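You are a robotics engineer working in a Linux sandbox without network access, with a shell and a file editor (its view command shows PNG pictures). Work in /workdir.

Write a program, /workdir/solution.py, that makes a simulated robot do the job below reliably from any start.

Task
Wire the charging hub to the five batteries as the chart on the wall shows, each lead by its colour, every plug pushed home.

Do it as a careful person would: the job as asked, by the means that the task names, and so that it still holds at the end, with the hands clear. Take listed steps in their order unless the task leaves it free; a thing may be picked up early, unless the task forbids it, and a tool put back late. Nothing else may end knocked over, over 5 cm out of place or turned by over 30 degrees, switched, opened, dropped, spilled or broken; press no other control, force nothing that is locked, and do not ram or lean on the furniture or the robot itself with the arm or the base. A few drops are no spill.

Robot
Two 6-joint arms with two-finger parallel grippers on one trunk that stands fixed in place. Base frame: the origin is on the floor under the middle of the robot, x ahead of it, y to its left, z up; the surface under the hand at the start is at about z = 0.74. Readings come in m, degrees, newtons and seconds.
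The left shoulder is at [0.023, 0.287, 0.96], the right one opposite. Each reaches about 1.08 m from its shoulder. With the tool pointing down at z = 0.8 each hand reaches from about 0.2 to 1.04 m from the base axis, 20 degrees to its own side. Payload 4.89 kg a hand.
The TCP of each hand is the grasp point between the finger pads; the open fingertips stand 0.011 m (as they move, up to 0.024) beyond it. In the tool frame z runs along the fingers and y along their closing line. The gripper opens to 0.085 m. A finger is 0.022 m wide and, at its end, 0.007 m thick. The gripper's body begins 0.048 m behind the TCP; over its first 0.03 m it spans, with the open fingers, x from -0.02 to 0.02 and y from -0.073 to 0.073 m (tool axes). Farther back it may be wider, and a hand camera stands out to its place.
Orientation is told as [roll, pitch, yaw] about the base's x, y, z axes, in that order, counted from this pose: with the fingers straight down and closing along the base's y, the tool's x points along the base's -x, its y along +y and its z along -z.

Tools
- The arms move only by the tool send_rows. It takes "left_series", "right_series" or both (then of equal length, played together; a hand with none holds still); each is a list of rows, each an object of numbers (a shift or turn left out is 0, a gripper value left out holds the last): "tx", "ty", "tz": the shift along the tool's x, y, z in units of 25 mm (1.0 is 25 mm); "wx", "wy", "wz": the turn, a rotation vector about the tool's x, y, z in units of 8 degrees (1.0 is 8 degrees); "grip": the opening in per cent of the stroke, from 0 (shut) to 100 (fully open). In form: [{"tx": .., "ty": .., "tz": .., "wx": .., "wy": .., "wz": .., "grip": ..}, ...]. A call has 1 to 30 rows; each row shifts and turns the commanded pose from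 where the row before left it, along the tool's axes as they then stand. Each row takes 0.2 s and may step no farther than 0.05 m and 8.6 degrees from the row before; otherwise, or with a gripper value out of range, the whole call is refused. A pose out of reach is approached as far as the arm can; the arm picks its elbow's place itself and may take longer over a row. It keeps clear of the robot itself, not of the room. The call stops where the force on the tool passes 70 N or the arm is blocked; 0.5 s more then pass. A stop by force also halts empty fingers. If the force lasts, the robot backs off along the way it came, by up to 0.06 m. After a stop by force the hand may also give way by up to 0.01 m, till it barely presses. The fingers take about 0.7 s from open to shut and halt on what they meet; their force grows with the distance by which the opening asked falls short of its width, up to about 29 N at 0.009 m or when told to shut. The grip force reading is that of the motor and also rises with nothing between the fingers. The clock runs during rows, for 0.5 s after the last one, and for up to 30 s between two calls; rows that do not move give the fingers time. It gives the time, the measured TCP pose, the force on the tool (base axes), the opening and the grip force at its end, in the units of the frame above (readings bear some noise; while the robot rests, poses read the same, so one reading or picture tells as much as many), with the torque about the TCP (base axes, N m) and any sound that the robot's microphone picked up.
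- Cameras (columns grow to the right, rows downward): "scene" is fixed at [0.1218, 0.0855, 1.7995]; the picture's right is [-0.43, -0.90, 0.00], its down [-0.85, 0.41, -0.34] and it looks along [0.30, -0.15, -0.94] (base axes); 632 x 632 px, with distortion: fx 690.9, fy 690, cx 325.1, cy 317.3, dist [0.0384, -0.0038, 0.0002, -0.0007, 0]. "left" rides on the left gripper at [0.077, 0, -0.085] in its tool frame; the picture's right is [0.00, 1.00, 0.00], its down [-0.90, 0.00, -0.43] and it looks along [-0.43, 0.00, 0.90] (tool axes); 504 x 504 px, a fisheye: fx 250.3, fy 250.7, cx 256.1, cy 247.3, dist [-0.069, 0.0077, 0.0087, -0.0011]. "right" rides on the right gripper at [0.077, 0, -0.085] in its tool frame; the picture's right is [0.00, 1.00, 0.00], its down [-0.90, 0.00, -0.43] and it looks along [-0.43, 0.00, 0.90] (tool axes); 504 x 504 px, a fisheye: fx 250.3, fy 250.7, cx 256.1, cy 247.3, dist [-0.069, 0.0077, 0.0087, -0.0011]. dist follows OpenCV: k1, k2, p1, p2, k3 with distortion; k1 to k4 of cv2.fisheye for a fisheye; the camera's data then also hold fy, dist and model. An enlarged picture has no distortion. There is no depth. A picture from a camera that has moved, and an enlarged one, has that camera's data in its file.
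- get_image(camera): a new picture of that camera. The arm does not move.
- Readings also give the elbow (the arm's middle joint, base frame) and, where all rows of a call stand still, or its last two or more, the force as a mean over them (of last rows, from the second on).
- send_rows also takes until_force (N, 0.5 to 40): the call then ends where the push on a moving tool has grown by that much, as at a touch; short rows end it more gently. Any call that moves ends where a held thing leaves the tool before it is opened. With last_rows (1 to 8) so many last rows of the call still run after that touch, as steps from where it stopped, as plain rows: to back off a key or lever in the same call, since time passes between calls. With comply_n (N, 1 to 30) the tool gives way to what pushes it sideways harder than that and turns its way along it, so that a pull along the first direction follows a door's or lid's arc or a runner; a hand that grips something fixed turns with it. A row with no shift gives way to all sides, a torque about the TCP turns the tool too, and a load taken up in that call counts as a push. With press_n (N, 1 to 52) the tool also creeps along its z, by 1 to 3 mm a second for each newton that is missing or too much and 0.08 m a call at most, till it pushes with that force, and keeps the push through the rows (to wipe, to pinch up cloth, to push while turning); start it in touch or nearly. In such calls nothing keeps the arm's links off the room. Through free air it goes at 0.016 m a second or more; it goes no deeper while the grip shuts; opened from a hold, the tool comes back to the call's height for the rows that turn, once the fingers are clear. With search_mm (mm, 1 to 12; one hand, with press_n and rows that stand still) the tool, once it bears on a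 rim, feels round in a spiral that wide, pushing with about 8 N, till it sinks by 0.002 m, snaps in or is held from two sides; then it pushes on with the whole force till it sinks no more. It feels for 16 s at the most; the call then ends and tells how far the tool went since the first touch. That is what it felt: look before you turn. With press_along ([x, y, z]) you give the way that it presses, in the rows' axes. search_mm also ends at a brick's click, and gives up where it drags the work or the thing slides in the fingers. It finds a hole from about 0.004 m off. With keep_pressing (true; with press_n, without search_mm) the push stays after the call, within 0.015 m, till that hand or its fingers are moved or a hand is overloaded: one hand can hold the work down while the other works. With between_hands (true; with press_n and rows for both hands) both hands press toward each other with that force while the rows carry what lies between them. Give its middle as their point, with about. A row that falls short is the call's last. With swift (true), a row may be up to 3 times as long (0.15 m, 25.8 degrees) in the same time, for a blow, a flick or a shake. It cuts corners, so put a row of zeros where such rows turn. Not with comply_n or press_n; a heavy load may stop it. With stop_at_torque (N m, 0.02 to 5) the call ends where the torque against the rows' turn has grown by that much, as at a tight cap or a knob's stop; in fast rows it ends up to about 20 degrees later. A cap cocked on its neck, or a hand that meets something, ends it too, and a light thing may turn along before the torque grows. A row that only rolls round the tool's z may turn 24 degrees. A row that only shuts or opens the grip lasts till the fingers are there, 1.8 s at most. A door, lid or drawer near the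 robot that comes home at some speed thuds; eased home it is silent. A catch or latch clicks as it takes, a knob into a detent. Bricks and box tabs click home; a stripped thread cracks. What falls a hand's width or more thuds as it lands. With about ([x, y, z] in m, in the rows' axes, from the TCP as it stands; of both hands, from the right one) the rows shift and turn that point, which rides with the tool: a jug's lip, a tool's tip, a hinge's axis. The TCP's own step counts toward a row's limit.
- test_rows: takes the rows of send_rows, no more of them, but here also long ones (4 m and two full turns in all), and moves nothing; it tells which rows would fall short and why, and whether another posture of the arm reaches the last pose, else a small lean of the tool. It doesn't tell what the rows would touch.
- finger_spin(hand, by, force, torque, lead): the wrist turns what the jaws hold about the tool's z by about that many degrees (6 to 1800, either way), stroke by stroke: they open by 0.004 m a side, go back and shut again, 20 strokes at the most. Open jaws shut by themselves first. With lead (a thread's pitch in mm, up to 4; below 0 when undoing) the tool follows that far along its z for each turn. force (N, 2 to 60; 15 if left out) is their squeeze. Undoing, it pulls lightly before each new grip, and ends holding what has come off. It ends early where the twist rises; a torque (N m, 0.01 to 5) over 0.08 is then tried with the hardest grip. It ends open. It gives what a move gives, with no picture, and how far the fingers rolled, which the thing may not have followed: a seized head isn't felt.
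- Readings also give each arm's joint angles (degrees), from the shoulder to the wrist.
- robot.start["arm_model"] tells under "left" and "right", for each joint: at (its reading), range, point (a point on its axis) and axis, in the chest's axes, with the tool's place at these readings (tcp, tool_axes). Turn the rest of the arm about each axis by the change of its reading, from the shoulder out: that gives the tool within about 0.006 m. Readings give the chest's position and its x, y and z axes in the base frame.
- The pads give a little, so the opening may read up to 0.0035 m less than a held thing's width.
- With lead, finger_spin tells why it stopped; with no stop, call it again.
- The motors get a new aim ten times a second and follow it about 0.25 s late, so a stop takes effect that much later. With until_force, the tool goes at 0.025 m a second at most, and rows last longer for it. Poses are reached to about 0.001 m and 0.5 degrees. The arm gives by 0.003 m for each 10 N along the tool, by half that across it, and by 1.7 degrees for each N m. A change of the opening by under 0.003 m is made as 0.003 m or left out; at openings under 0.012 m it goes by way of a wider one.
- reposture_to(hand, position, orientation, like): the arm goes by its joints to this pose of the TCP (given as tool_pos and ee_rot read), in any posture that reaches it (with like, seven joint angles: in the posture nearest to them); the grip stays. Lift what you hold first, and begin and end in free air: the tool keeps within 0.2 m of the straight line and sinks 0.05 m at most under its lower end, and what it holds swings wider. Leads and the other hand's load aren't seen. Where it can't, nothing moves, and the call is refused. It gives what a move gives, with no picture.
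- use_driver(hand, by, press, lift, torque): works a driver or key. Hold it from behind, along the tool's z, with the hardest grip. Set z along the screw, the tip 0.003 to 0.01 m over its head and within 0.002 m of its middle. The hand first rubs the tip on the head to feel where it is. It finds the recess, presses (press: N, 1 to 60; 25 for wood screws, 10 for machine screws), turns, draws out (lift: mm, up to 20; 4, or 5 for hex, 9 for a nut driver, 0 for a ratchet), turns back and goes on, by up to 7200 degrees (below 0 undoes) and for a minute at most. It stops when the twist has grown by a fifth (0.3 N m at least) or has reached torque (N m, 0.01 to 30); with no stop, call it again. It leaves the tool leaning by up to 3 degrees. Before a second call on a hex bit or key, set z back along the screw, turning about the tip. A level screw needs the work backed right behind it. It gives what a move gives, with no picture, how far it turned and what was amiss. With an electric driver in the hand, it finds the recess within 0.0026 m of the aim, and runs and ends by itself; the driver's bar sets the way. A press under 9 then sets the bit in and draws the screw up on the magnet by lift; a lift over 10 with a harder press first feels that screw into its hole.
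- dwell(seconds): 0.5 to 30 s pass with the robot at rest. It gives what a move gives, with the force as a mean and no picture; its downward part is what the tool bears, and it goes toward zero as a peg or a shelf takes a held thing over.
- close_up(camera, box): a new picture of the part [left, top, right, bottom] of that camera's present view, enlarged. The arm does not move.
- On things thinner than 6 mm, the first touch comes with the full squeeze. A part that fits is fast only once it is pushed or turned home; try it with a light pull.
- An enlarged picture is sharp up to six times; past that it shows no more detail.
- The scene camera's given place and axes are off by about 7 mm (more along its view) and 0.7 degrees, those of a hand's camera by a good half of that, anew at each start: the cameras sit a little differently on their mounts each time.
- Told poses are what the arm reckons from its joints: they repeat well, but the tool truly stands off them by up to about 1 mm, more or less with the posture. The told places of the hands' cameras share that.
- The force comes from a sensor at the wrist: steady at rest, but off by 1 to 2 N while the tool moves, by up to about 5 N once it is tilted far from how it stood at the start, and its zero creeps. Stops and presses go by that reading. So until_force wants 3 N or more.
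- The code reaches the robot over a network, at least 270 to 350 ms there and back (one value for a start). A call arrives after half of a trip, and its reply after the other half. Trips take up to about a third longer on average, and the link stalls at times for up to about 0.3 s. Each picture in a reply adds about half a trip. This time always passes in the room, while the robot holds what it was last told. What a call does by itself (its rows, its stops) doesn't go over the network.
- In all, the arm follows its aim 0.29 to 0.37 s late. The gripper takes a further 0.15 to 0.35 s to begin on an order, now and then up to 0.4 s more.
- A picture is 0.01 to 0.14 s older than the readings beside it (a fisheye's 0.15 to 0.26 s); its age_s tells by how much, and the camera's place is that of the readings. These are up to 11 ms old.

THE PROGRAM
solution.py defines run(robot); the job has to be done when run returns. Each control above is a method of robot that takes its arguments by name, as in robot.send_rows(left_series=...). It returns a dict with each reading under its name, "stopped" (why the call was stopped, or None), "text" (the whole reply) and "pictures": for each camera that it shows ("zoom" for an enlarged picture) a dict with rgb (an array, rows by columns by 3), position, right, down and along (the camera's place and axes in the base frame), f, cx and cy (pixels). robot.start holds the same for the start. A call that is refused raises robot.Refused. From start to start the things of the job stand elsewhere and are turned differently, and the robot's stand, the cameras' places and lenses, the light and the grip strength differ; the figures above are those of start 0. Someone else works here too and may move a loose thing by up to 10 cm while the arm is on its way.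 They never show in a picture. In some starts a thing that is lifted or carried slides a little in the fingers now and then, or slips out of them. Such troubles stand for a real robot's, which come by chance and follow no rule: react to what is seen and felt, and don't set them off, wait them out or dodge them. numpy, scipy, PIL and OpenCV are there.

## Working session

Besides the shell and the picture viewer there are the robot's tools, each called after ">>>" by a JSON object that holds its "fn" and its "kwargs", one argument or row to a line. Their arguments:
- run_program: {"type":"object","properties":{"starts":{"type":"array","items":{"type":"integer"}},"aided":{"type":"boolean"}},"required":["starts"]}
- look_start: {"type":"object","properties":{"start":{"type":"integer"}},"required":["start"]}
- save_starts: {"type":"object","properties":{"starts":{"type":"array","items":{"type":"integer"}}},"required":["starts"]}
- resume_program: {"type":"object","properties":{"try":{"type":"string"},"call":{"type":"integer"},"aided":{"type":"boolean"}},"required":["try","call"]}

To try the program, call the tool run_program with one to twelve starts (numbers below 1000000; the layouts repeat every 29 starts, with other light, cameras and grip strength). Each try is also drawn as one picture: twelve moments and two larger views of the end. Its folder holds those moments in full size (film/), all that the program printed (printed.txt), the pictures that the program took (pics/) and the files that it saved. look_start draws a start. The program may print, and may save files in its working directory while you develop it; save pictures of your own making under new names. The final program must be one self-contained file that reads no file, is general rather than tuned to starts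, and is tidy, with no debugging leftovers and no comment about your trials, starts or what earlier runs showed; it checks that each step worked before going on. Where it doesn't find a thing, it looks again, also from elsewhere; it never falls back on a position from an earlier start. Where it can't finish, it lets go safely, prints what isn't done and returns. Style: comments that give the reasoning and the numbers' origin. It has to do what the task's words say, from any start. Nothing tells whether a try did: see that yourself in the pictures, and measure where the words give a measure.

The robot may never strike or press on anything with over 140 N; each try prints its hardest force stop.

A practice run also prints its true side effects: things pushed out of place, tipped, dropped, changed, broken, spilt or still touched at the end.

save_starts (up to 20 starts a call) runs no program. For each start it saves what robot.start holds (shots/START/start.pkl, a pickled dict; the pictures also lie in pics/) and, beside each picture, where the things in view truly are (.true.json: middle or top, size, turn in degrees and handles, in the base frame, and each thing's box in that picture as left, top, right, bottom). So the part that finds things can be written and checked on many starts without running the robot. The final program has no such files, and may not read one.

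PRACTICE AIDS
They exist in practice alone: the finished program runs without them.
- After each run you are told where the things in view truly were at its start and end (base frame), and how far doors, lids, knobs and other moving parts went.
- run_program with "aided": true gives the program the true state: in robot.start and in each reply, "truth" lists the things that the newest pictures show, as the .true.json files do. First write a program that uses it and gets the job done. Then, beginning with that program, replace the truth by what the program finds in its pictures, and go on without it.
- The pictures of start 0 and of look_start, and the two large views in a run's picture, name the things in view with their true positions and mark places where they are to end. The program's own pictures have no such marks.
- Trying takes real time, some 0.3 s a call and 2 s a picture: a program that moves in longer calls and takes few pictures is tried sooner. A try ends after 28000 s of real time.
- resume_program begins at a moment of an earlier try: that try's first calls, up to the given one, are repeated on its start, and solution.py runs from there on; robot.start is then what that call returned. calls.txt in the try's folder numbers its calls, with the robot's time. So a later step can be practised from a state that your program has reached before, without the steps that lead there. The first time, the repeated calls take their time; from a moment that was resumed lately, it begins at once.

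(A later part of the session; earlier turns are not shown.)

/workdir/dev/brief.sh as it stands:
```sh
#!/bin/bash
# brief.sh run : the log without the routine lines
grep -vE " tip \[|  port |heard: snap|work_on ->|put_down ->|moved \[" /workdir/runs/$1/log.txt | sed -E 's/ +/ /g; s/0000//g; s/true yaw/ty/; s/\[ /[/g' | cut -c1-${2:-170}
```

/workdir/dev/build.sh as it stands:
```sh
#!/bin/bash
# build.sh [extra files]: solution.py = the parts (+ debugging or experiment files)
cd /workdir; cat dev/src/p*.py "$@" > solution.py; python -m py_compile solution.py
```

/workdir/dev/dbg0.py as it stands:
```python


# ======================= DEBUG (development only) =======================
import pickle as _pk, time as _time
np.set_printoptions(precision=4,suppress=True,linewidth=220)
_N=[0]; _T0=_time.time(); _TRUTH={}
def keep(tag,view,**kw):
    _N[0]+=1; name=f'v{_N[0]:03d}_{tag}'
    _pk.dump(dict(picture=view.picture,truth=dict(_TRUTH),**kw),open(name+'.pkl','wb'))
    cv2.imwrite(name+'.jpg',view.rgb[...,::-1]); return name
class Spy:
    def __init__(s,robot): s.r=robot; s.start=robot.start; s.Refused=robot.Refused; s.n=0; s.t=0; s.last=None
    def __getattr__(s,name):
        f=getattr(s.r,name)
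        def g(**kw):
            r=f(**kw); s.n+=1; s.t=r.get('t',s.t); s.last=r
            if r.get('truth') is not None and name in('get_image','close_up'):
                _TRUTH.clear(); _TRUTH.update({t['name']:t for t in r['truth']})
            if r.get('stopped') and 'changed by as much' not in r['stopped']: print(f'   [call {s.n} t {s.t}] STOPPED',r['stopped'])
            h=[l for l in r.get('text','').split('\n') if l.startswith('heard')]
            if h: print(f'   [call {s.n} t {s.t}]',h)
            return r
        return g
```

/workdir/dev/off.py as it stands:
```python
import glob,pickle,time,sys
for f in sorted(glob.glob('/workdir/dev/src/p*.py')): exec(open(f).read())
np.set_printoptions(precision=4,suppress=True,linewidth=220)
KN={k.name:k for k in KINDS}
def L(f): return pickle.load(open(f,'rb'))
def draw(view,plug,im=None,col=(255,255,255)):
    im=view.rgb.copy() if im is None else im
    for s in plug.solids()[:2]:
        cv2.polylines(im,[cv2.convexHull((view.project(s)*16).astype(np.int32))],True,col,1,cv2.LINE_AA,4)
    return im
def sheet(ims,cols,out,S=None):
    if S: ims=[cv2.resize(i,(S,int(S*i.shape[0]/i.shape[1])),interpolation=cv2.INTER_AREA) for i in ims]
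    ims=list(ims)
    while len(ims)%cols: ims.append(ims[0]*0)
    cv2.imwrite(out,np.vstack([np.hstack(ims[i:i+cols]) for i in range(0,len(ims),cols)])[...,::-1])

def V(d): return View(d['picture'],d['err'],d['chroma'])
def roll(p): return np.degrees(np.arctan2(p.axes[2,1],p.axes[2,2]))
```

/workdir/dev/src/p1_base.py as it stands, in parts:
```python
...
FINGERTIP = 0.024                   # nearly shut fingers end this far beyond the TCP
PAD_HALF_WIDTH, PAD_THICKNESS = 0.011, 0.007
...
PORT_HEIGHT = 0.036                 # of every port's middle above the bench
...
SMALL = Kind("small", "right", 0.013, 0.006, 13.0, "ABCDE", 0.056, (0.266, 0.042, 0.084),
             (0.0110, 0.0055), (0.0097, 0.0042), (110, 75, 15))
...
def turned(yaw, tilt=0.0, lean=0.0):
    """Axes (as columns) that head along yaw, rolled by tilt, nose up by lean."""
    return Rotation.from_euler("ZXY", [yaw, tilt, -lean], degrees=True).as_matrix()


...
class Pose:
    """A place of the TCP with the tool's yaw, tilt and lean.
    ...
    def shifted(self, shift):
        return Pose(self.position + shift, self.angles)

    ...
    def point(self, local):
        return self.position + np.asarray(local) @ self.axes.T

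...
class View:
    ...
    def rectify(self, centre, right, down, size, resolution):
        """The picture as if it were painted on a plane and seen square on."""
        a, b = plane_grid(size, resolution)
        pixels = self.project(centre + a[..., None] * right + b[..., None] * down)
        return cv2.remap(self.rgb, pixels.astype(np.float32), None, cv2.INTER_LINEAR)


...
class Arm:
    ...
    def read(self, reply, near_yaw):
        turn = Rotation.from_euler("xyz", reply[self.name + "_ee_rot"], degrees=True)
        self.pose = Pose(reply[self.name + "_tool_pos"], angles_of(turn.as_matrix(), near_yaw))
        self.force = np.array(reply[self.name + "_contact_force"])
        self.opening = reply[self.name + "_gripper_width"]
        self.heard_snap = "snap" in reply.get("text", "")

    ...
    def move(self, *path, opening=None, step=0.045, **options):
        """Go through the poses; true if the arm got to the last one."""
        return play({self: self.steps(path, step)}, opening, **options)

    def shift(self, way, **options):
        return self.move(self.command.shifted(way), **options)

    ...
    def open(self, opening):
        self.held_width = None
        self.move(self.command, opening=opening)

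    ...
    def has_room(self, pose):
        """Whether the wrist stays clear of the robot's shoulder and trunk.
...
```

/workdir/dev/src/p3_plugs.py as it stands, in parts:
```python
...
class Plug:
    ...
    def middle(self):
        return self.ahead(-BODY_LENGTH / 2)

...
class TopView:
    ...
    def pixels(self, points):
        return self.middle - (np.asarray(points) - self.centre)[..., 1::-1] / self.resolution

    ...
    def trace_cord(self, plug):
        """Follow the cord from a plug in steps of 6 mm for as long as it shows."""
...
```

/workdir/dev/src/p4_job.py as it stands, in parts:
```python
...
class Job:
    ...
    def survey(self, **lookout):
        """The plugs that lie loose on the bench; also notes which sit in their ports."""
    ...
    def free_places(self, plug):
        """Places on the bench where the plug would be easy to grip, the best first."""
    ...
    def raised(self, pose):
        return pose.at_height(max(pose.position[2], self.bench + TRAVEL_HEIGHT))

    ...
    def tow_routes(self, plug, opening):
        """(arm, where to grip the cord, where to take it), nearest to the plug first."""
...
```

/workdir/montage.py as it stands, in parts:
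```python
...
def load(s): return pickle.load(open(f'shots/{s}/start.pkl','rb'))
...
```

```bash
cd /workdir && dev/brief.sh 013_start8 150 | awk 'NR>2' | sed -E 's/survey v([0-9]+) real [0-9]+/S\1/' | awk '{ if ($3 ~ /^S/) print substr($0,1,150); else print substr($0,1,110)}' | sed -n '60,190p'
```

```text
 193 309.5 drag_out -> True
 196 311.2 S057 rW(-67,368,75) yW(-66,299,99) yS(-15,-245,-90) bW(-234,284,93) bS(-234,-264,-93) 
 196 311.2 work_on <yellow wide [376. 298.9 746. ] a[99. 0. -0.]>
 199 318.0 loose v058_examine <yellow wide [376.3 301.1 744.5] a[97.4 0.1 0.1]> 0.9000 err [0.4 0.6 0.5] ty 97
 202 323.7 touch_down -> 0.0036 left <[377.1 295.1 764. ] [97.4 0. 0. ]>
 203 325.2 close -> 0.0173 43.5000 z 3.9000
 204 326.7 plug_in left <yellow wide [6. 0. -23.4] a[0. 0. 0.2]>
 214 344.9 plug_in -> True
 217 346.9 S061 rW(-70,369,84) yS(-14,-234,-87) bW(-234,284,93) bS(-234,-264,-93) 
 217 346.9 work_on <red wide [371.6 369. 746. ] a[84. 0. -0.]>
 220 352.5 loose v062_examine <red wide [371.8 370.9 744.5] a[85.4 0. 0.4]> 0.9000 err [-0.3 0.4 0.5] ty 85. t
 223 358.4 touch_down -> -0. left <[371.3 364.9 764. ] [85.4 0. 0. ]>
 224 359.9 close -> 0.0166 44. z 0.2000
 225 361.4 plug_in left <red wide [5.4 -0. -19.7] a[0. -0. 0.3]>
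 235 384.6 plug_in -> True
 238 386.3 S065 yS(-14,-234,-87) bW(-234,284,90) bS(-234,-265,-93) 
 238 386.3 work_on <yellow small [427.1 -234. 746. ] a[-87. 0. -0.]>
 238 386.3 drag_out <yellow small [427.1 -234. 746. ] a[-87. 0. -0.]>
 242 395.0 touch_down -> 0.0001 right <[420.7 -234. 773. ] [0. 0. 0.]>
 244 401.1 drag_out -> True
 247 402.8 S067 yS(-35,-235,-96) bW(-234,284,93) bS(-234,-265,-93) 
 247 402.8 work_on <yellow small [406.8 -234.8 746. ] a[-96. 0. -0.]>
 249 402.8 S069 yS(-35,-235,-96) bW(-234,284,93) bS(-233,-265,-90) 
 249 402.8 work_on <blue small [208.2 -264.7 746. ] a[-90. 0. -0.]>
 252 410.5 loose v070_examine <blue small [207.9 -265.5 744.4] a[-90.1 -0.6 1.3]> 0.8700 err [-0.1 -0.5 0.4] t
 255 417.0 touch_down -> -0.0001 right <[211.3 -256.3 768. ] [-90.1 -8. 14. ]>
 256 418.5 close -> 0.0134 43.8000 z 3.9000
 257 420.0 plug_in right <blue small [3.2 -0.2 -25.3] a[0. 4. -12.6]>
 268 438.8 plug_in -> True
 271 441.1 S073 yS(-35,-235,-96) bW(-235,315,75) 
 271 441.1 work_on <yellow small [406.8 -234.9 746. ] a[-96. 0. -0.]>
 271 441.1 drag_out <yellow small [406.8 -234.9 746. ] a[-96. 0. -0.]>
 275 449.9 touch_down -> 0.0003 right <[409.8 -234.9 773. ] [0. 0. 0.]>
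 277 454.8 drag_out -> True
 280 456.5 S075 yS(-55,-234,-105) bW(-235,315,78) 
 280 456.5 work_on <yellow small [386.3 -234.2 746. ] a[-105. 0. -0.]>
 283 463.2 loose v076_examine <yellow small [386.9 -235.1 744.5] a[-105.1 0.3 0.5]> 0.8800 err [-0.6 -1.1 0.5]
 286 469.1 touch_down -> -0.0004 right <[383.4 -227.9 767.1] [-105.1 13. 0. ]>
 287 470.7 close -> 0.0134 43.7000 z 2.7000
 288 472.2 plug_in right <yellow small [5.6 -0. -22.8] a[0. -6.5 0.6]>
 299 494.6 plug_in -> True
 302 496.3 S079 bW(-234,315,75) 
 302 496.3 work_on <blue wide [207.1 315.4 746. ] a[75. 0. -0.]>
 304 496.3 S081 bW(-235,315,78) 
 304 496.3 work_on <blue wide [206.6 315.3 746. ] a[78. 0. -0.]>
 304 496.3 drag_out <blue wide [206.6 315.3 746. ] a[78. 0. -0.]>
 304 496.3 drag_out -> False
 304 496.3 tow <blue wide [206.6 315.3 746. ] a[78. 0. -0.]>
 304 496.3 tow -> False
 306 501.4 NO REACH right <[207.8 306.1 768.3] [78. 8. 14.]> (row 5, 6 (row 5: the arm would meet the other ar
 309 504.4 S083 bW(-235,315,75) 
 309 504.4 work_on <blue wide [206.7 314.7 746. ] a[75. 0. -0.]>
 309 504.4 tow <blue wide [206.7 314.7 746. ] a[75. 0. -0.]>
 309 504.4 tow -> False
 309 504.4 drag_out <blue wide [206.7 314.7 746. ] a[75. 0. -0.]>
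 309 504.4 drag_out -> False
 311 504.4 S085 bW(-235,315,75) 
 311 504.4 work_on <blue wide [206.7 315.1 746. ] a[75. 0. -0.]>
 311 504.4 drag_out <blue wide [206.7 315.1 746. ] a[75. 0. -0.]>
 311 504.4 drag_out -> False
 311 504.4 tow <blue wide [206.7 315.1 746. ] a[75. 0. -0.]>
 311 504.4 tow -> False
 313 504.4 S087 bW(-235,315,78) 
 313 504.4 work_on <blue wide [206.3 315.1 746. ] a[78. 0. -0.]>
 313 504.4 drag_out <blue wide [206.3 315.1 746. ] a[78. 0. -0.]>
 313 504.4 drag_out -> False
 313 504.4 tow <blue wide [206.3 315.1 746. ] a[78. 0. -0.]>
 313 504.4 tow -> False
 315 511.1 NO REACH right <[207.5 305.9 768.3] [78. 8. 14.]> (row 5, 6 (row 5: the arm would meet the other ar
 318 514.1 S089 bW(-235,315,75) 
 318 514.1 work_on <blue wide [206.8 314.6 746. ] a[75. 0. -0.]>
 318 514.1 tow <blue wide [206.8 314.6 746. ] a[75. 0. -0.]>
 318 514.1 tow -> False
 318 514.1 drag_out <blue wide [206.8 314.6 746. ] a[75. 0. -0.]>
 318 514.1 drag_out -> False
 320 514.1 S091 bW(-235,315,78) 
 320 514.1 work_on <blue wide [206.4 315.1 746. ] a[78. 0. -0.]>
 320 514.1 drag_out <blue wide [206.4 315.1 746. ] a[78. 0. -0.]>
 320 514.1 drag_out -> False
 320 514.1 tow <blue wide [206.4 315.1 746. ] a[78. 0. -0.]>
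 320 514.1 tow -> False
 322 519.4 NO REACH right <[207.6 305.8 768.3] [78. 8. 14.]> (row 5, 6 (row 5: the arm would meet the other ar
 325 522.4 S093 bW(-234,315,75) 
 325 522.4 work_on <blue wide [207.1 314.9 746. ] a[75. 0. -0.]>
 325 522.4 drag_out <blue wide [207.1 314.9 746. ] a[75. 0. -0.]>
 325 522.4 drag_out -> False
 325 522.4 tow <blue wide [207.1 314.9 746. ] a[75. 0. -0.]>
 325 522.4 tow -> False
 327 522.4 S095 bW(-235,315,75) 
 327 522.4 work_on <blue wide [206.8 315.2 746. ] a[75. 0. -0.]>
 327 522.4 tow <blue wide [206.8 315.2 746. ] a[75. 0. -0.]>
 334 534.9 touch_down -> 0.0003 right <[244. 8.7 764. ] [-17. 0. 0.]>
 335 536.4 close -> 0.0013 44.3000 z 0.3000
 339 548.6 tow -> True
 [call 340 t 551.9] ['heard: pop']
 343 551.9 S099 bW(-207,167,102) bS(-44,-32,-117) 
 343 551.9 work_on <blue small [397.5 -32.1 746. ] a[-117. 0. -0.]>
 345 551.9 S101 bW(-207,167,102) bS(-44,-32,-117) 
 345 551.9 work_on <blue small [397.3 -32.1 746. ] a[-117. 0. -0.]>
 345 551.9 tow <blue small [397.3 -32.1 746. ] a[-117. 0. -0.]>
 345 551.9 tow -> False
 345 551.9 drag_out <blue small [397.3 -32.1 746. ] a[-117. 0. -0.]>
 349 563.6 touch_down -> 0.0007 right <[404. -25. 773.] [0. 0. 0.]>
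 [call 350 t 565.1] STOPPED stopped in row 4 (right hand): the force on the tool passed its limit at 70 N (the
 350 565.1 MOVE FAILED drag_out right <[401.8 -24.5 773.5] [-0.1 0. -0.1]> <[371.7 -24.9 771.2] [-0. 0. -0.]> 
 351 566.7 drag_out -> True
 354 569.0 S103 bW(-207,168,105) bS(-56,-25,42) 
 354 569.0 work_on <blue small [385.1 -25.5 746. ] a[42. 0. -0.]>
 357 573.9 loose v104_examine <blue small [386.2 -25.4 744.3] a[44.4 -0.4 -10.7]> 0.8700 err [0.8 0.2 -4.3] ty
 360 577.2 S106 bW(-207,168,105) bS(-57,-26,42) 
 360 577.2 work_on <blue small [384.8 -25.8 746. ] a[42. 0. -0.]>
 360 577.2 drag_out <blue small [384.8 -25.8 746. ] a[42. 0. -0.]>
 364 586.5 touch_down -> 0.0003 right <[387.8 -25.8 773. ] [0. 0. 0.]>
 [call 365 t 588.5] STOPPED stopped in row 6 (right hand): the force on the tool passed its limit at 70 N (the
 365 588.5 MOVE FAILED drag_out right <[379.1 -25.5 773.1] [0.2 -0.1 -0. ]> <[369.9 -25.9 770.8] [0. -0. 0.]> 
 366 590.0 drag_out -> True
 369 592.4 S108 bW(-207,168,105) bS(-67,-23,45) 
 369 592.4 work_on <blue small [375.1 -23.1 746. ] a[45. 0. -0.]>
 372 597.1 loose v109_examine <blue small [376.4 -21.4 744.4] a[46. -0.9 -6.8]> 0.8800 err [-0. 0.2 -3.3] ty 4
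 375 602.9 touch_down -> 0.0036 right <[372.2 -25.7 764. ] [45.9 0. 0. ]>
 376 604.4 close -> 0.0131 44. z 3.8000
 377 605.9 plug_in right <blue small [5.8 0. -23.4] a[0. -0.1 -7. ]>
 388 624.7 plug_in -> True
 391 627.0 S112 bW(-207,168,105) 
 391 627.0 work_on <blue wide [235. 168.1 746. ] a[105. 0. -0.]>
 394 633.1 loose v113_examine <blue wide [234.2 170.9 744.4] a[104.3 0.1 -1.2]> 0.8900 err [-0.7 0.4 -0.6] ty 
 397 638.9 touch_down -> -0. left <[235.7 165. 764. ] [104.3 0. 0. ]>
 398 640.4 close -> 0.0173 43.9000 z 0.3000
 399 642.0 plug_in left <blue wide [6.2 -0. -19.9] a[0. 0. -1.1]>
 408 660.6 plug_in -> True
 408 660.6 inspect
```

```bash
cd /workdir && dev/brief.sh 013_start23 150 | awk 'NR>2' | sed -E 's/survey v([0-9]+) real [0-9]+/S\1/' | grep -vE "plug_in ->|_out -> False|tow -> False" | awk '{ if ($3 ~ /^S/) print substr($0,1,110); else print substr($0,1,120)}' | sed -n '75,215p'
```

```text
 231 389.3 close -> 0.0015 42.4000 z 1.5000
 235 400.6 tow -> True
 238 403.6 S063 rS(-72,-275,-42) oS(-222,-213,-66) bW(-217,110,66) bS(-227,-422,-90) 
 238 403.6 work_on <orange small [219.3 -213.4 746. ] a[-66. 0. -0.]>
 241 408.7 loose v064_examine <orange small [219.2 -216.7 747.6] a[-137.9 84.8 -70. ]> 0.8700 err [-0.6 1.2 1.8] ty -75.
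 244 415.8 touch_down -> -0.0004 right <[221. -209.5 767.1] [-68. -13. 0.]>
 245 417.6 close -> 0.0092 42.7000 z 2.8000
 246 419.2 put_down right <orange small [6.3 -0.1 -19.7] a[0. 6.4 -5. ]> <orange small [219.3 -213.4 746. ] a[-66. 0. -0
 249 424.6 tip_over right <orange small [219.3 -213.4 746. ] a[-66. 0. -0.]> -66.
 251 428.6 tip_over -> None
 256 434.6 S066 rS(-67,-279,-42) oS(-174,-166,-51) bW(-217,110,66) bS(-227,-421,-90) 
 256 434.6 work_on <red small [373.5 -278.8 746. ] a[-42. 0. -0.]>
 259 439.4 loose v067_examine <red small [374.6 -278.3 744.4] a[-43. 0.1 -1.7]> 0.8800 err [-0.9 1. -0.5] ty -42. tilt 8
 262 445.4 touch_down -> 0.0001 right <[370.2 -274.2 764. ] [-43. 0. 0.]>
 263 447.0 close -> 0.0127 43.1000 z 0.2000
 264 448.6 plug_in right <red small [5.6 0. -19.8] a[0. -0. -1.5]>
 278 471.7 S070 oS(-182,-168,-48) bW(-217,111,66) bS(-227,-421,-90) 
 278 471.7 work_on <orange small [258.9 -167.8 746. ] a[-48. 0. -0.]>
 281 476.2 loose v071_examine <orange small [258.3 -169.8 746.1] a[-170. 89.6 -120.9]> 0.8900 err [-1. 0.7 0.1] ty -55. 
 284 483.2 touch_down -> 0. right <[254.4 -165.3 764. ] [-49.1 0. 0. ]>
 285 484.8 close -> 0.0092 42.9000 z 0.1000
 286 486.6 put_down right <orange small [6.2 -0. -18. ] a[0. 0. -0.3]> <orange small [258.9 -167.8 746. ] a[-48. 0. -0.]
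 289 492.0 tip_over right <orange small [258.9 -167.8 746. ] a[-48. 0. -0.]> -48.
 291 496.0 tip_over -> None
 296 501.5 S073 oS(-205,-180,-54) bW(-217,110,66) bS(-227,-421,-90) 
 296 501.5 work_on <orange small [236.1 -180. 746. ] a[-54. 0. -0.]>
 299 506.2 loose v074_examine <orange small [236.3 -183.1 746. ] a[-53.7 -26.3 -0.5]> 0.8700 err [0.1 0.5 -1. ] ty -53. 
 302 513.0 touch_down -> 0. right <[232.7 -178.3 764. ] [-53.9 0. 0. ]>
 304 516.0 close -> 0.0136 42.9000 z 4.5000
 305 517.6 plug_in right <orange small [6.3 0. -22.5] a[0. -0. -0.4]>
 318 537.6 S077 bW(-217,111,66) bS(-227,-422,-90) 
 318 537.6 work_on <blue wide [223.6 110.6 746. ] a[66. 0. -0.]>
 321 542.5 loose v078_examine <blue wide [225.1 112.5 744.4] a[65.5 0.1 -1.5]> 0.8800 err [-0.1 -0.9 0.4] ty 66. tilt 90
 324 548.7 touch_down -> -0.0002 left <[224.4 106.2 765.7] [65.5 5.5 0. ]>
 325 550.5 close -> 0.0176 42.8000 z 1.5000
 326 552.1 plug_in left <blue wide [6. 0. -21.2] a[0. -2.8 -1.6]>
 339 573.3 S081 bS(-227,-369,-99) 
 339 573.3 work_on <blue small [213.6 -369.3 746. ] a[-99. 0. -0.]>
 341 577.1 NO REACH left <[215.3 -358.5 766.4] [-99. 0. 27.]> (row 5, 6 (row 5: the arm would meet the other arm; short 
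 342 577.1 NO REACH left <[218.6 -357.9 768.4] [-99. -8. 27.]> (row 5, 6 (row 5: the arm would meet the other arm; short
 345 580.4 S083 bS(-227,-369,-96) 
 345 580.4 work_on <blue small [214.1 -369.4 746. ] a[-96. 0. -0.]>
 345 580.4 drag_out <blue small [214.1 -369.4 746. ] a[-96. 0. -0.]>
 345 580.4 tow <blue small [214.1 -369.4 746. ] a[-96. 0. -0.]>
 351 590.2 touch_down -> 0.0022 left <[361.4 71. 764. ] [24. 0. 0.]>
 353 593.0 tow -> True
 356 595.0 S086 bS(-227,-369,-99) 
 356 595.0 work_on <blue small [213.6 -369.3 746. ] a[-99. 0. -0.]>
 358 598.6 NO REACH left <[215.3 -358.5 766.4] [-99. 0. 27.]> (row 5, 6 (row 5: the arm would meet the other arm; short 
 359 598.6 NO REACH left <[218.6 -357.8 768.4] [-99. -8. 27.]> (row 5, 6 (row 5: the arm would meet the other arm; short
 362 601.9 S088 bS(-227,-369,-99) 
 362 601.9 work_on <blue small [213.7 -369.3 746. ] a[-99. 0. -0.]>
 362 601.9 drag_out <blue small [213.7 -369.3 746. ] a[-99. 0. -0.]>
 362 601.9 tow <blue small [213.7 -369.3 746. ] a[-99. 0. -0.]>
 368 611.2 touch_down -> 0.0025 left <[361. 70.9 764. ] [25. 0. 0.]>
 370 614.0 tow -> True
 373 616.0 S091 bS(-227,-369,-99) 
 373 616.0 work_on <blue small [213.7 -369.4 746. ] a[-99. 0. -0.]>
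 375 619.7 NO REACH left <[215.4 -358.5 766.4] [-99. 0. 27.]> (row 5, 6 (row 5: the arm would meet the other arm; short 
 376 619.7 NO REACH left <[218.7 -357.9 768.4] [-99. -8. 27.]> (row 5, 6 (row 5: the arm would meet the other arm; short
 379 623.0 S093 bS(-227,-369,-99) 
 379 623.0 work_on <blue small [213.7 -369.4 746. ] a[-99. 0. -0.]>
 379 623.0 tow <blue small [213.7 -369.4 746. ] a[-99. 0. -0.]>
 385 632.4 touch_down -> 0.0022 left <[360.7 70.9 764. ] [25. 0. 0.]>
 387 635.2 tow -> True
 390 637.2 S096 bS(-227,-369,-99) 
 390 637.2 work_on <blue small [213.7 -369.4 746. ] a[-99. 0. -0.]>
 392 641.0 NO REACH left <[215.4 -358.6 766.4] [-99. 0. 27.]> (row 5, 6 (row 5: the arm would meet the other arm; short 
 393 641.0 NO REACH left <[218.7 -357.9 768.4] [-99. -8. 27.]> (row 5, 6 (row 5: the arm would meet the other arm; short
 396 644.3 S098 bS(-227,-369,-99) 
 396 644.3 work_on <blue small [213.8 -369.4 746. ] a[-99. 0. -0.]>
 396 644.3 drag_out <blue small [213.8 -369.4 746. ] a[-99. 0. -0.]>
 396 644.3 tow <blue small [213.8 -369.4 746. ] a[-99. 0. -0.]>
 402 654.1 touch_down -> 0.0001 left <[361.1 71.1 764. ] [25. 0. 0.]>
 403 656.1 close -> 0.0013 42.6000 z 0.
 [call 405 t 668.0] ['heard: pop']
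 407 671.5 tow -> True
 411 674.8 S102 bW(-33,306,3) bS(-199,-175,-102) 
 411 674.8 work_on <blue wide [407.9 306. 746. ] a[3. 0. -0.]>
 414 679.4 loose v103_examine <blue wide [408.7 305.7 747.1] a[1.9 -29.1 0.9]> 0.8800 err [0.2 -1.3 -0.9] ty 2. tilt 90 
 417 687.3 touch_down -> 0. left <[402.7 305.5 764. ] [2.3 0. 0. ]>
 418 689.1 close -> 0.0192 43.1000 z 0.2000
 420 692.6 close -> 0.0192 42.4000 z 4.4000
 425 698.3 S105 bW(-33,304,3) bS(-200,-177,-102) 
 425 698.3 work_on <blue wide [407.8 304.1 746. ] a[3. 0. -0.]>
 428 702.1 loose v106_examine <blue wide [408.3 304.5 747.3] a[-178. 30.5 178.8]> 0.8800 err [-0.2 -0.5 -0.7] ty 3. tilt
 431 709.8 touch_down -> 0.0001 left <[402.3 304.3 764. ] [2.6 0. 0. ]>
 432 711.4 close -> 0.0192 42.6000 z 0.3000
 434 715.1 close -> 0.0192 43.3000 z 4.4000
 439 720.4 S108 bW(-34,304,3) bS(-200,-178,-102) 
 439 720.4 work_on <blue wide [406.9 303.6 746. ] a[3. 0. -0.]>
 439 720.4 drag_out <blue wide [406.9 303.6 746. ] a[3. 0. -0.]>
 439 720.4 tow <blue wide [406.9 303.6 746. ] a[3. 0. -0.]>
 445 729.9 touch_down -> 0.0035 left <[363.9 301.8 764. ] [-5. 0. 0.]>
 447 732.7 tow -> True
 450 734.7 S111 bW(-34,302,3) bS(-200,-179,-102) 
 450 734.7 work_on <blue wide [406.7 302.4 746. ] a[3. 0. -0.]>
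 453 739.0 loose v112_examine <blue wide [407.3 302.9 747.1] a[2.6 -28.5 0.8]> 0.8800 err [-0.2 -1.1 -0.9] ty 3. tilt 90
 456 746.3 touch_down -> 0.0001 left <[401.4 302.6 764. ] [3. 0. 0.]>
 457 747.9 close -> 0.0192 42.8000 z 0.4000
 459 751.6 close -> 0.0192 42.5000 z 4.4000
 464 756.8 S114 bW(-35,302,3) bS(-200,-179,-102) 
 464 756.8 work_on <blue wide [406.2 301.6 746. ] a[3. 0. -0.]>
 467 760.5 loose v115_examine <blue wide [407. 302.1 747.3] a[2.1 -29.5 1.1]> 0.8800 err [-0.5 0.1 -0.7] ty 3. tilt 90 (
 470 768.4 touch_down -> 0. left <[401. 301.8 764. ] [2.6 0. 0. ]>
 471 770.0 close -> 0.0192 42.9000 z 0.2000
 473 773.7 close -> 0.0192 42.9000 z 4.4000
 478 779.2 S117 bW(-35,300,3) bS(-200,-181,-99) 
 478 779.2 work_on <blue wide [405.7 300.4 746. ] a[3. 0. -0.]>
 478 779.2 drag_out <blue wide [405.7 300.4 746. ] a[3. 0. -0.]>
 478 779.2 tow <blue wide [405.7 300.4 746. ] a[3. 0. -0.]>
 484 788.9 touch_down -> 0.0035 left <[362.6 299. 764. ] [-5. 0. 0.]>
 486 791.8 tow -> True
 489 793.8 S120 bW(-35,300,3) bS(-201,-181,-102) 
 489 793.8 work_on <blue wide [405.6 300.1 746. ] a[3. 0. -0.]>
 492 798.1 loose v121_examine <blue wide [406.6 300.4 747.3] a[2.2 -29. 1.3]> 0.8800 err [0.1 -0.6 -0.7] ty 3. tilt 90 (
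 495 806.4 touch_down -> -0.0002 left <[400.6 300.1 764. ] [2.8 0. 0. ]>
 496 808.0 close -> 0.0192 42.4000 z 0.
 498 811.5 close -> 0.0192 43. z 4.4000
 503 817.0 S123 bW(-36,299,3) bS(-200,-181,-99) 
 503 817.0 work_on <blue wide [405.4 299.2 746. ] a[3. 0. -0.]>
 506 820.8 loose v124_examine <blue wide [406.3 299.6 747. ] a[1.8 -28.9 0.6]> 0.8800 err [-0.2 -0.4 -1. ] ty 2. tilt 90
 509 829.3 touch_down -> 0. left <[400.3 299.4 764. ] [2. 0. 0.]>
 510 830.9 close -> 0.0192 43.4000 z 0.2000
 512 834.6 close -> 0.0192 42.5000 z 4.3000
 517 840.7 S126 bW(-36,298,3) bS(-200,-182,-99) 
 517 840.7 work_on <blue wide [405.3 298.5 746. ] a[3. 0. -0.]>
 517 840.7 drag_out <blue wide [405.3 298.5 746. ] a[3. 0. -0.]>
 517 840.7 tow <blue wide [405.3 298.5 746. ] a[3. 0. -0.]>
 523 850.5 touch_down -> 0.0034 left <[362.3 297. 764. ] [-5. 0. 0.]>
 525 853.2 tow -> True
 528 855.3 S129 bW(-35,296,0) bS(-200,-182,-99) 
 528 855.3 work_on <blue wide [405.7 296.1 746. ] a[0. 0. -0.]>
 531 859.2 loose v130_examine <blue wide [406.6 297. 746.3] a[0.6 -16.8 0.9]> 0.8900 err [0.1 -1. -0.7] ty 1. tilt 90 (0
 534 867.8 touch_down -> -0.0001 left <[400.6 296.9 764. ] [0.8 0. 0. ]>
 535 869.5 close -> 0.0188 42.6000 z 0.1000
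 537 872.9 close -> 0.0192 42.6000 z 4.4000
 542 878.6 S132 bW(-35,296,0) bS(-201,-183,-99) 
 542 878.6 work_on <blue wide [406.1 296. 746. ] a[0. 0. -0.]>
 545 882.5 loose v133_examine <blue wide [406.8 296.7 747. ] a[0.4 -26.6 0.8]> 0.8800 err [0.3 -0.3 -1. ] ty 1. tilt 90 
 548 890.8 touch_down -> 0.0001 left <[400.8 296.6 764. ] [0.8 0. 0. ]>
```

```bash
cd /workdir && dev/brief.sh 013_start23 150 | awk 'NR>2' | sed -E 's/survey v([0-9]+) real [0-9]+/S\1/' | grep -vE "plug_in |_out -> False|tow -> False|put_down|touch_down" | awk '{ if ($3 ~ /^S/) print substr($0,1,150); else print substr($0,1,100)}' | sed -n '1,50p'; python - <<'EOF'
import pickle,glob,numpy as np
np.set_printoptions(precision=3,suppress=True)
for s in range(29):
    try: d=pickle.load(open(f'shots/{s}/start.pkl','rb'))
    except Exception as e: continue
    print(s,np.array(d['chest position']),np.array(d['arm_model']['left']['point'][0]),end=' | ')
EOF
```

```text
 32 35.2 S021 rW(-21,102,87) rS(-40,-443,-93) oW(-118,250,84) oS(-182,-291,-99) yW(-51,233,84) yS(-92,-310,-96) gW(-195,64,120) gS(-106
 32 35.2 work_on <yellow small [349. -310.5 746. ] a[-96. 0. -0.]>
 35 42.4 loose v022_examine <yellow small [349. -311.1 744.4] a[-95. -0. 0.4]> 0.8900 err [-0.8 0.9 
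 39 50.6 close -> 0.0127 42.8000 z 0.2000
 52 72.4 S025 rW(-20,102,87) rS(-39,-444,-93) oW(-118,250,84) oS(-182,-291,-99) yW(-69,97,81) gW(-194,64,117) gS(-106,-469,-87) bW(-21
 52 72.4 work_on <yellow wide [371.9 97.4 746. ] a[81. 0. -0.]>
 55 79.2 loose v026_examine <yellow wide [373.3 100.1 744.4] a[81.8 0.1 -1. ]> 0.9000 err [-0.8 -0.4
 59 87.0 close -> 0.0168 42.9000 z 0.2000
 74 114.2 S029 rW(-21,103,87) rS(-39,-444,-93) oW(-118,250,81) oS(-182,-291,-99) gW(-194,64,117) gS(-106,-469,-87) bW(-212,113,87) bS(
 74 114.2 work_on <red wide [420.1 102.8 746. ] a[87. 0. -0.]>
 76 114.2 S031 rW(-21,102,87) rS(-39,-444,-93) oW(-118,250,84) oS(-182,-291,-99) gW(-195,64,120) gS(-106,-469,-87) bW(-212,112,87) bS(
 76 114.2 work_on <red wide [420.3 102.3 746. ] a[87. 0. -0.]>
 76 114.2 drag_out <red wide [420.3 102.3 746. ] a[87. 0. -0.]>
 82 131.5 drag_out -> True
 85 133.3 S033 rW(-48,102,93) rS(-39,-444,-93) oW(-118,250,81) oS(-182,-291,-99) gW(-195,64,117) gS(-106,-469,-87) bW(-213,112,87) bS(
 85 133.3 work_on <orange wide [322.4 250.3 746. ] a[81. 0. -0.]>
 88 139.4 loose v034_examine <orange wide [323.7 252. 744.4] a[83.1 0. -0.5]> 0.8900 err [-0.3 -0.5 
 92 147.3 close -> 0.0168 42.4000 z 0.2000
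 105 169.7 S037 rW(-48,103,93) rS(-39,-444,-90) oS(-171,-291,-93) gW(-201,67,102) gS(-106,-468,-87) bW(-213,113,87) bS(-227,-433,-93) 
 105 169.7 work_on <orange small [269.6 -290.6 746. ] a[-93. 0. -0.]>
 108 175.8 loose v038_examine <orange small [268.9 -291.7 747.8] a[34. -82.4 -129.3]> 0.8600 err [-0
 112 184.4 close -> 0.0092 43. z 2.7000
 116 191.5 tip_over right <orange small [269.6 -290.6 746. ] a[-93. 0. -0.]> -93.
 118 195.5 tip_over -> None
 123 202.3 S040 rW(-48,102,93) rS(-40,-443,-93) oS(-179,-221,-54) gW(-200,68,102) gS(-106,-468,-87) bW(-216,110,75) bS(-227,-426,-93) 
 123 202.3 work_on <orange small [262.2 -221. 746. ] a[-54. 0. -0.]>
 126 207.3 loose v041_examine <orange small [262.8 -223.1 746. ] a[128.3 89.6 -178.2]> 0.8900 err [-
 130 216.0 close -> 0.0088 43.3000 z 0.4000
 134 223.0 tip_over right <orange small [262.2 -221. 746. ] a[-54. 0. -0.]> -54.
 136 227.0 tip_over -> None
 141 232.8 S043 rW(-48,102,93) rS(-40,-443,-93) oS(-152,-189,-39) gW(-200,68,102) gS(-106,-468,-84) bW(-216,109,69) bS(-227,-422,-90) 
 141 232.8 work_on <orange small [288.8 -188.7 746. ] a[-39. 0. -0.]>
 144 237.3 loose v044_examine <orange small [289.4 -189.4 746.1] a[140. 89.5 178.4]> 0.8900 err [-0.
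 148 245.7 close -> 0.0092 42.9000 z 0.6000
 152 252.8 tip_over right <orange small [288.8 -188.7 746. ] a[-39. 0. -0.]> -39.
 154 257.0 tip_over -> None
 159 262.3 S046 rW(-48,102,93) rS(-40,-444,-93) oS(-190,-199,-45) gW(-200,67,102) gS(-107,-468,-87) bW(-217,110,69) bS(-227,-422,-90) 
 159 262.3 work_on <green small [334.3 -468.4 746. ] a[-87. 0. -0.]>
 162 267.9 loose v047_examine <green small [336.1 -468.8 744.4] a[-86.9 -0.5 0.8]> 0.8700 err [-1. 1
 166 276.1 close -> 0.0132 42.7000 z 0.7000
 179 298.0 S050 rW(-48,102,93) rS(-39,-444,-93) oS(-215,-209,-63) gW(-204,73,99) bW(-217,110,66) bS(-227,-421,-90) 
 179 298.0 work_on <green wide [236.9 72.8 746. ] a[99. 0. -0.]>
 182 304.4 loose v051_examine <green wide [237.6 75.2 744.4] a[100. -0. -2.]> 0.8900 err [-0.3 -0.3 
 186 312.1 close -> 0.0172 42.9000 z 0.3000
 200 336.0 S054 rW(-48,102,93) rS(-39,-443,-93) oS(-222,-214,-69) bW(-218,111,66) bS(-227,-421,-90) 
 200 336.0 work_on <red wide [393. 102.2 746. ] a[93. 0. -0.]>
 203 341.9 loose v055_examine <red wide [394.2 104.8 744.4] a[94.5 -0.4 0.1]> 0.8900 err [-0.8 -0.7 
 207 349.9 close -> 0.0176 42.3000 z 1.6000
 221 373.0 S058 rS(-37,-354,-81) oS(-222,-214,-69) bW(-217,111,66) bS(-227,-422,-90) 
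 221 373.0 work_on <red small [404.3 -353.6 746. ] a[-81. 0. -0.]>
0 [-0.    0.    0.96] [0.06 0.42 0.  ] | 1 [ 0.   -0.    0.96] [0.06 0.42 0.  ] | 2 [ 0.   -0.    0.96] [0.06 0.42 0.  ] | 3 [0.   0.   0.96] [0.06 0.42 0.  ] | 4 [-0.    0.    0.96] [0.06 0.42 0.  ] | 5 [-0.   -0.    0.96] [0.06 0.42 0.  ] | 6 [-0.    0.    0.96] [0.06 0.42 0.  ] | 7 [0.   0.   0.96] [0.06 0.42 0.  ] | 8 [-0.    0.    0.96] [0.06 0.42 0.  ] | 9 [0.   0.   0.96] [0.06 0.42 0.  ] | 10 [-0.   -0.    0.96] [0.06 0.42 0.  ] | 11 [0.   0.   0.96] [0.06 0.42 0.  ] | 12 [-0.    0.    0.96] [0.06 0.42 0.  ] | 13 [-0.    0.    0.96] [0.06 0.42 0.  ] | 14 [ 0.   -0.    0.96] [0.06 0.42 0.  ] | 15 [ 0.   -0.    0.96] [0.06 0.42 0.  ] | 16 [-0.    0.    0.96] [0.06 0.42 0.  ] | 17 [-0.   -0.    0.96] [0.06 0.42 0.  ] | 18 [ 0.   -0.    0.96] [0.06 0.42 0.  ] | 19 [ 0.   -0.    0.96] [0.06 0.42 0.  ] | 20 [ 0.   -0.    0.96] [0.06 0.42 0.  ] | 21 [-0.   -0.    0.96] [0.06 0.42 0.  ] | 22 [-0.    0.    0.96] [0.06 0.42 0.  ] | 23 [-0.    0.    0.96] [0.06 0.42 0.  ] | 24 [ 0.   -0.    0.96] [0.06 0.42 0.  ] | 25 [-0.    0.    0.96] [0.06 0.42 0.  ] | 26 [-0.    0.    0.96] [0.06 0.42 0.  ] | 27 [-0.   -0.    0.96] [0.06 0.42 0.  ] | 28 [-0.   -0.    0.96] [0.06 0.42 0.  ] | 
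```

```bash
cd /workdir && cat dev/explib.py | head -60; ls runs/013_start3/film | head -20; ls runs/013_start3 | grep -E "v04[3-5]"
```

```text
import numpy as np, cv2, pickle, time
from scipy.spatial.transform import Rotation as Rot
np.set_printoptions(precision=4,suppress=True,linewidth=200)
R0=np.diag([-1.,1,-1])
def rpy(r,p,y): return Rot.from_euler('xyz',[r,p,y],degrees=True).as_matrix()@R0
class X:
    def __init__(s,robot):
        s.r=robot; s.last=robot.start; s.n=0
    def pose(s,h):
        return np.array(s.last[h+'_tool_pos']), rpy(*s.last[h+'_ee_rot'])
    def rows(s,p0,Ra,p1,Rb,step=0.04,ang=7.5,grip=None,n=None):
        rv=Rot.from_matrix(Ra.T@Rb).as_rotvec()
        if n is None: n=max(1,int(np.ceil(max(np.linalg.norm(p1-p0)/step,np.degrees(np.linalg.norm(rv))/ang))))
        out=[];R=Ra
        for i in range(n):
            t=R.T@(p1-p0)/n/0.025; w=np.degrees(rv)/n/8
            row=dict(tx=t[0],ty=t[1],tz=t[2],wx=w[0],wy=w[1],wz=w[2])
            row={k:float(v) for k,v in row.items()}
            if grip is not None: row['grip']=float(grip)
            out.append(row); R=R@Rot.from_rotvec(rv/n).as_matrix()
        return out
    def go(s,h,p,R=None,grip=None,step=0.04,n=None,**kw):
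        p0,Ra=s.pose(h)
        if R is None: R=Ra
        rows=s.rows(p0,Ra,np.array(p,float),R,grip=grip,step=step,n=n)
        for i in range(0,len(rows),30):
            t0=time.time()
            s.last=s.r.send_rows(**{h+'_series':rows[i:i+30]},**kw)
        s.show(h,f'go {np.array(p)} real {time.time()-t0:.1f}')
        return s.last
    def show(s,h,tag=''):
        L=s.last
        print(tag,'t',L['t'],L[h+'_tool_pos'],L[h+'_ee_rot'],'F',L[h+'_contact_force'],'M',L[h+'_moment'],'w',L[h+'_gripper_width'],L[h+'_grip_force'],L['stopped'],list(L.get('pictures',{})))
    def save(s,name,pic):
        pickle.dump(dict(pic=pic,state={k:v for k,v in s.last.items() if k not in('pictures',)}),open(name+'.pkl','wb'))
        cv2.imwrite(name+'.png',pic['rgb'][...,::-1])
    def img(s,cam,name):
        r=s.r.get_image(camera=cam); s.save(name,r['pictures'][cam]); return r['pictures'][cam]
    def zoom(s,cam,box,name):
        r=s.r.close_up(camera=cam,box=[int(b) for b in box]); p=r['pictures']['zoom']; s.save(name,p); return p
def proj(c,P):
    P=np.atleast_2d(P)-c['position']
    q=np.stack([P@c['right'],P@c['down'],P@c['along']],-1)
    x=q[:,:2]/q[:,2:]; r=np.linalg.norm(x,axis=1); m=c.get('model'); d=c.get('dist')
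    if m=='fisheye':
        rr=np.linalg.norm(q[:,:2],axis=1); th=np.arctan2(rr,q[:,2])
        td=th*(1+d[0]*th**2+d[1]*th**4+d[2]*th**6+d[3]*th**8); x=q[:,:2]*(td/np.maximum(rr,1e-12))[:,None]
    elif m=='radial':
        r2=r*r; k=1+d[0]*r2+d[1]*r2**2+d[4]*r2**3; a,b=x[:,0],x[:,1]
        x=np.stack([a*k+2*d[2]*a*b+d[3]*(r2+2*a*a), b*k+d[2]*(r2+2*b*b)+2*d[3]*a*b],-1)
    return x*[c['f'],c.get('fy',c['f'])]+[c['cx'],c['cy']]
def ray(c,uv):
    x=(np.atleast_2d(np.array(uv,float))-[c['cx'],c['cy']])/[c['f'],c.get('fy',c['f'])]
    m=c.get('model'); d=c.get('dist')
    if m=='fisheye':
        td=np.linalg.norm(x,axis=1); th=td.copy()
        for _ in range(10): th=td/(1+d[0]*th**2+d[1]*th**4+d[2]*th**6+d[3]*th**8)
        q=np.column_stack([x/np.maximum(td,1e-12)[:,None]*np.sin(th)[:,None],np.cos(th)])
    elif m=='radial':
        q=cv2.undistortPoints(x.reshape(-1,1,2),np.eye(3),np.array(d)).reshape(-1,2); q=np.column_stack([q,np.ones(len(q))])
00_0s.png
01_24s.png
02_47s.png
03_86s.png
04_112s.png
05_143s.png
06_178s.png
07_221s.png
08_282s.png
09_393s.png
10_491s.png
11_586s.png
v043_look_right.jpg
v043_look_right.pkl
v044_look_left.jpg
v044_look_left.pkl
v045_look_right.jpg
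v045_look_right.pkl
```

```bash
cd /workdir && cat >> dev/off.py <<'EOF'

import types
def offline_job(run,n):
    """Job as it stood at the survey whose right-hand picture is number n."""
    dl,dr=L(glob.glob(f'/workdir/runs/{run}/v{n-1:03d}_look_left.pkl')[0]),L(glob.glob(f'/workdir/runs/{run}/v{n:03d}_look_right.pkl')[0])
    j=Job(types.SimpleNamespace(start=L('/workdir/shots/0/start.pkl')))
    j.ports={KN[k]:p for k,p in dl['ports'].items()}; j.middle=np.mean([p[2] for p in j.ports.values()],axis=0); j.bench=j.middle[2]-PORT_HEIGHT
    j.chart={(c,KN[k]):n for (c,k),n in dl['chart'].items()}; j.plugged={(c,KN[k]) for c,k in dl['home']}
    j.withdraw=lambda **k:None; j.check_port=lambda key:None
    for arm,d in zip(j.arms.values(),(dl,dr)): arm.look=(lambda d=d:V(d))
    return j,j.survey()
def top_image(j):
    t=j.top; size=(1.26,0.4); h=[v.rectify(t.centre,-Y,-X,size,t.resolution) for v in t.views]; c=h[0].shape[1]//2
    return np.ascontiguousarray(np.hstack([h[0][:,:c],h[1][:,c:]]))
def dot(j,im,p,col=(255,255,255),r=1): cv2.circle(im,tuple(np.round(j.top.pixels(p)).astype(int)),r,col,-1)
EOF
cat > /tmp/t.py <<'EOF'
exec(open('/workdir/dev/off.py').read())
ims=[]
for run,n in(('013_start27',176),('013_start8',85),('013_start23',83),('013_start3',43)):
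    j,loose=offline_job(run,n); im=top_image(j)
    for p in loose:
        tr=j.top.trace_cord(p)
        for c in tr: dot(j,im,c.point,(255,255,255) if c.shows else (0,0,0),0)
        print(run,p.colour,p.kind.name,len(tr),len(list(j.tow_routes(p,0.018))),len(j.free_places(p)))
    ims.append(im)
sheet(ims,1,'/workdir/v/a.png')
EOF
python /tmp/t.py
```

```text
013_start27 blue small 23 0 119
013_start8 blue wide 20 0 118
013_start23 blue small 83 1 118
013_start3 red wide 83 8 293
013_start3 red small 83 9 298
013_start3 orange small 83 14 118
013_start3 yellow small 18 0 118
013_start3 green wide 83 17 293
013_start3 green small 83 15 298
```

View /workdir/v/a.png

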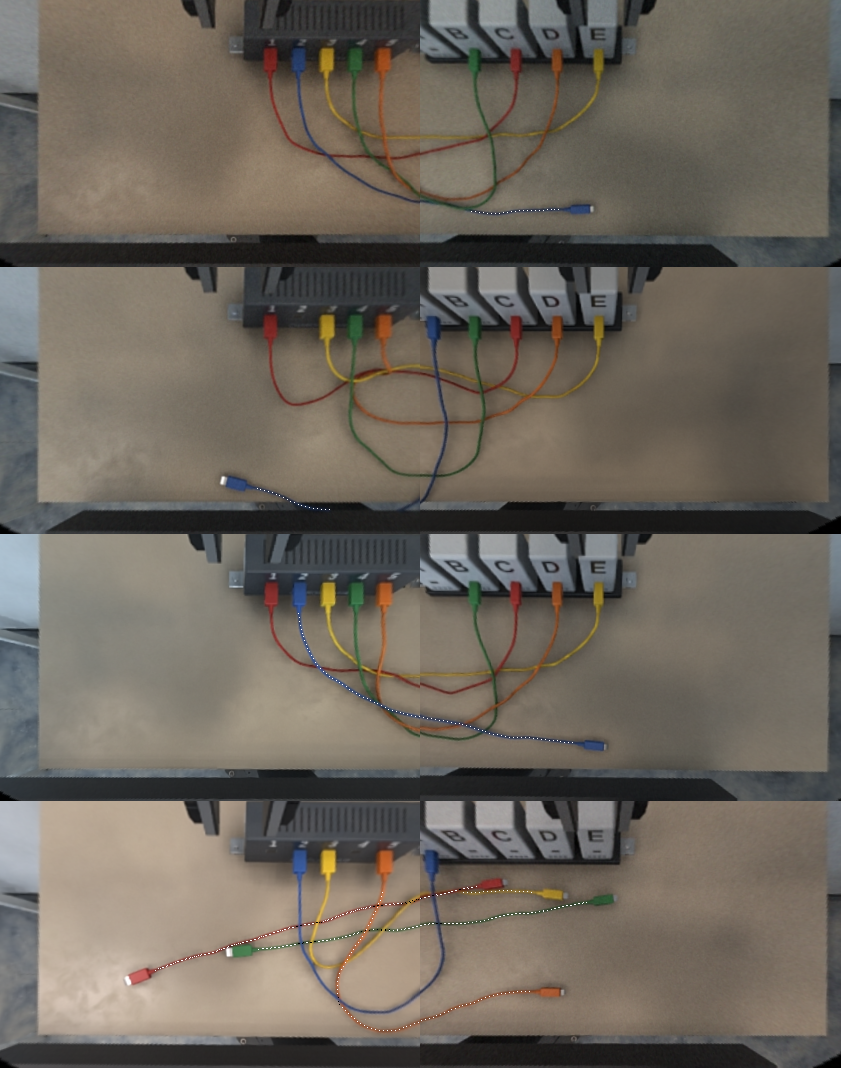

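```bash
cd /workdir && cat > dev/e9.py <<'EOF'

def run(robot):
    robot=Spy(robot); j=Job(robot); arm=j.arms[SMALL]
    def truth(name,where):
        arm.move(j.raised(arm.command)); 
        if where is not None and arm.command.angles[2]==0 and False: pass
        robot.get_image(camera='right'); t=_TRUTH.get(name)
        if t is None: robot.get_image(camera='scene'); t=_TRUTH.get(name)
        print('   truth',name,t['centre'],'heading',(t['yaw']+270)%360-180,'yaw',t['yaw'],'tilt',t['tilt'],t['foot_top_z']); return t
    def drag(name,way,lean=0,press=0.0025,opening=0.006,parts=1,yaw=0,**kw):
        t=_TRUTH[name]; c=np.array(t['centre']); h=(t['yaw']+270)%360-180
        c=c+0.002*turned(h)[:,0]
        pose=Pose(c,(yaw,0,lean))
        corner=pose.point([np.sign(lean)*PAD_HALF_WIDTH,0,FINGERTIP])
        pose=pose.shifted(np.append(c[:2],0.749)-corner)
        print('DRAG',name,way,'lean',lean,'press',press,kw,'room',arm.has_room(pose))
        arm.move(j.raised(arm.command),j.raised(pose),opening=opening)
        arm.move(pose.shifted(0.016*Z)); arm.shift(-0.02*Z,step=0.0018,until_force=4)
        print('   touch',arm.pose.position[2]-pose.position[2])
        arm.shift(-press*Z); print('   F',arm.force)
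        for i in range(parts):
            ok=arm.shift(np.array([*way,0])/parts,step=0.004,**kw); print('   ',ok,arm.pose.position,'F',arm.force)
            if not ok: break
        t2=truth(name,None); print('   moved',np.array(t2['centre'])-t['centre'])
    arm.move(Pose((0.38,-0.4,0.97))); robot.get_image(camera='right'); keepT=dict(_TRUTH)
    def fresh(): 
        arm.move(j.raised(arm.command),Pose((0.38,-0.36,0.95))); robot.get_image(camera='right')
    drag('green small plug',(-0.04,0.04),parts=4); fresh()
    drag('blue small plug',(0.05,0.06),lean=-30,parts=4); fresh()
    drag('yellow small plug',(-0.05,0.07),parts=1,until_force=20); fresh()
    drag('green small plug',(0.05,-0.03),parts=1,until_force=20); fresh()
    drag('orange small plug',(0.03,0.0),parts=8); fresh()
    drag('blue small plug',(0.05,0.03),lean=-20,parts=1,press=0.001,until_force=20); fresh()
    drag('green small plug',(-0.04,0.0),parts=1,press=0.0,press_n=3); fresh()
EOF
dev/build.sh dev/dbg0.py dev/e9.py
```

```text
(no output)
```

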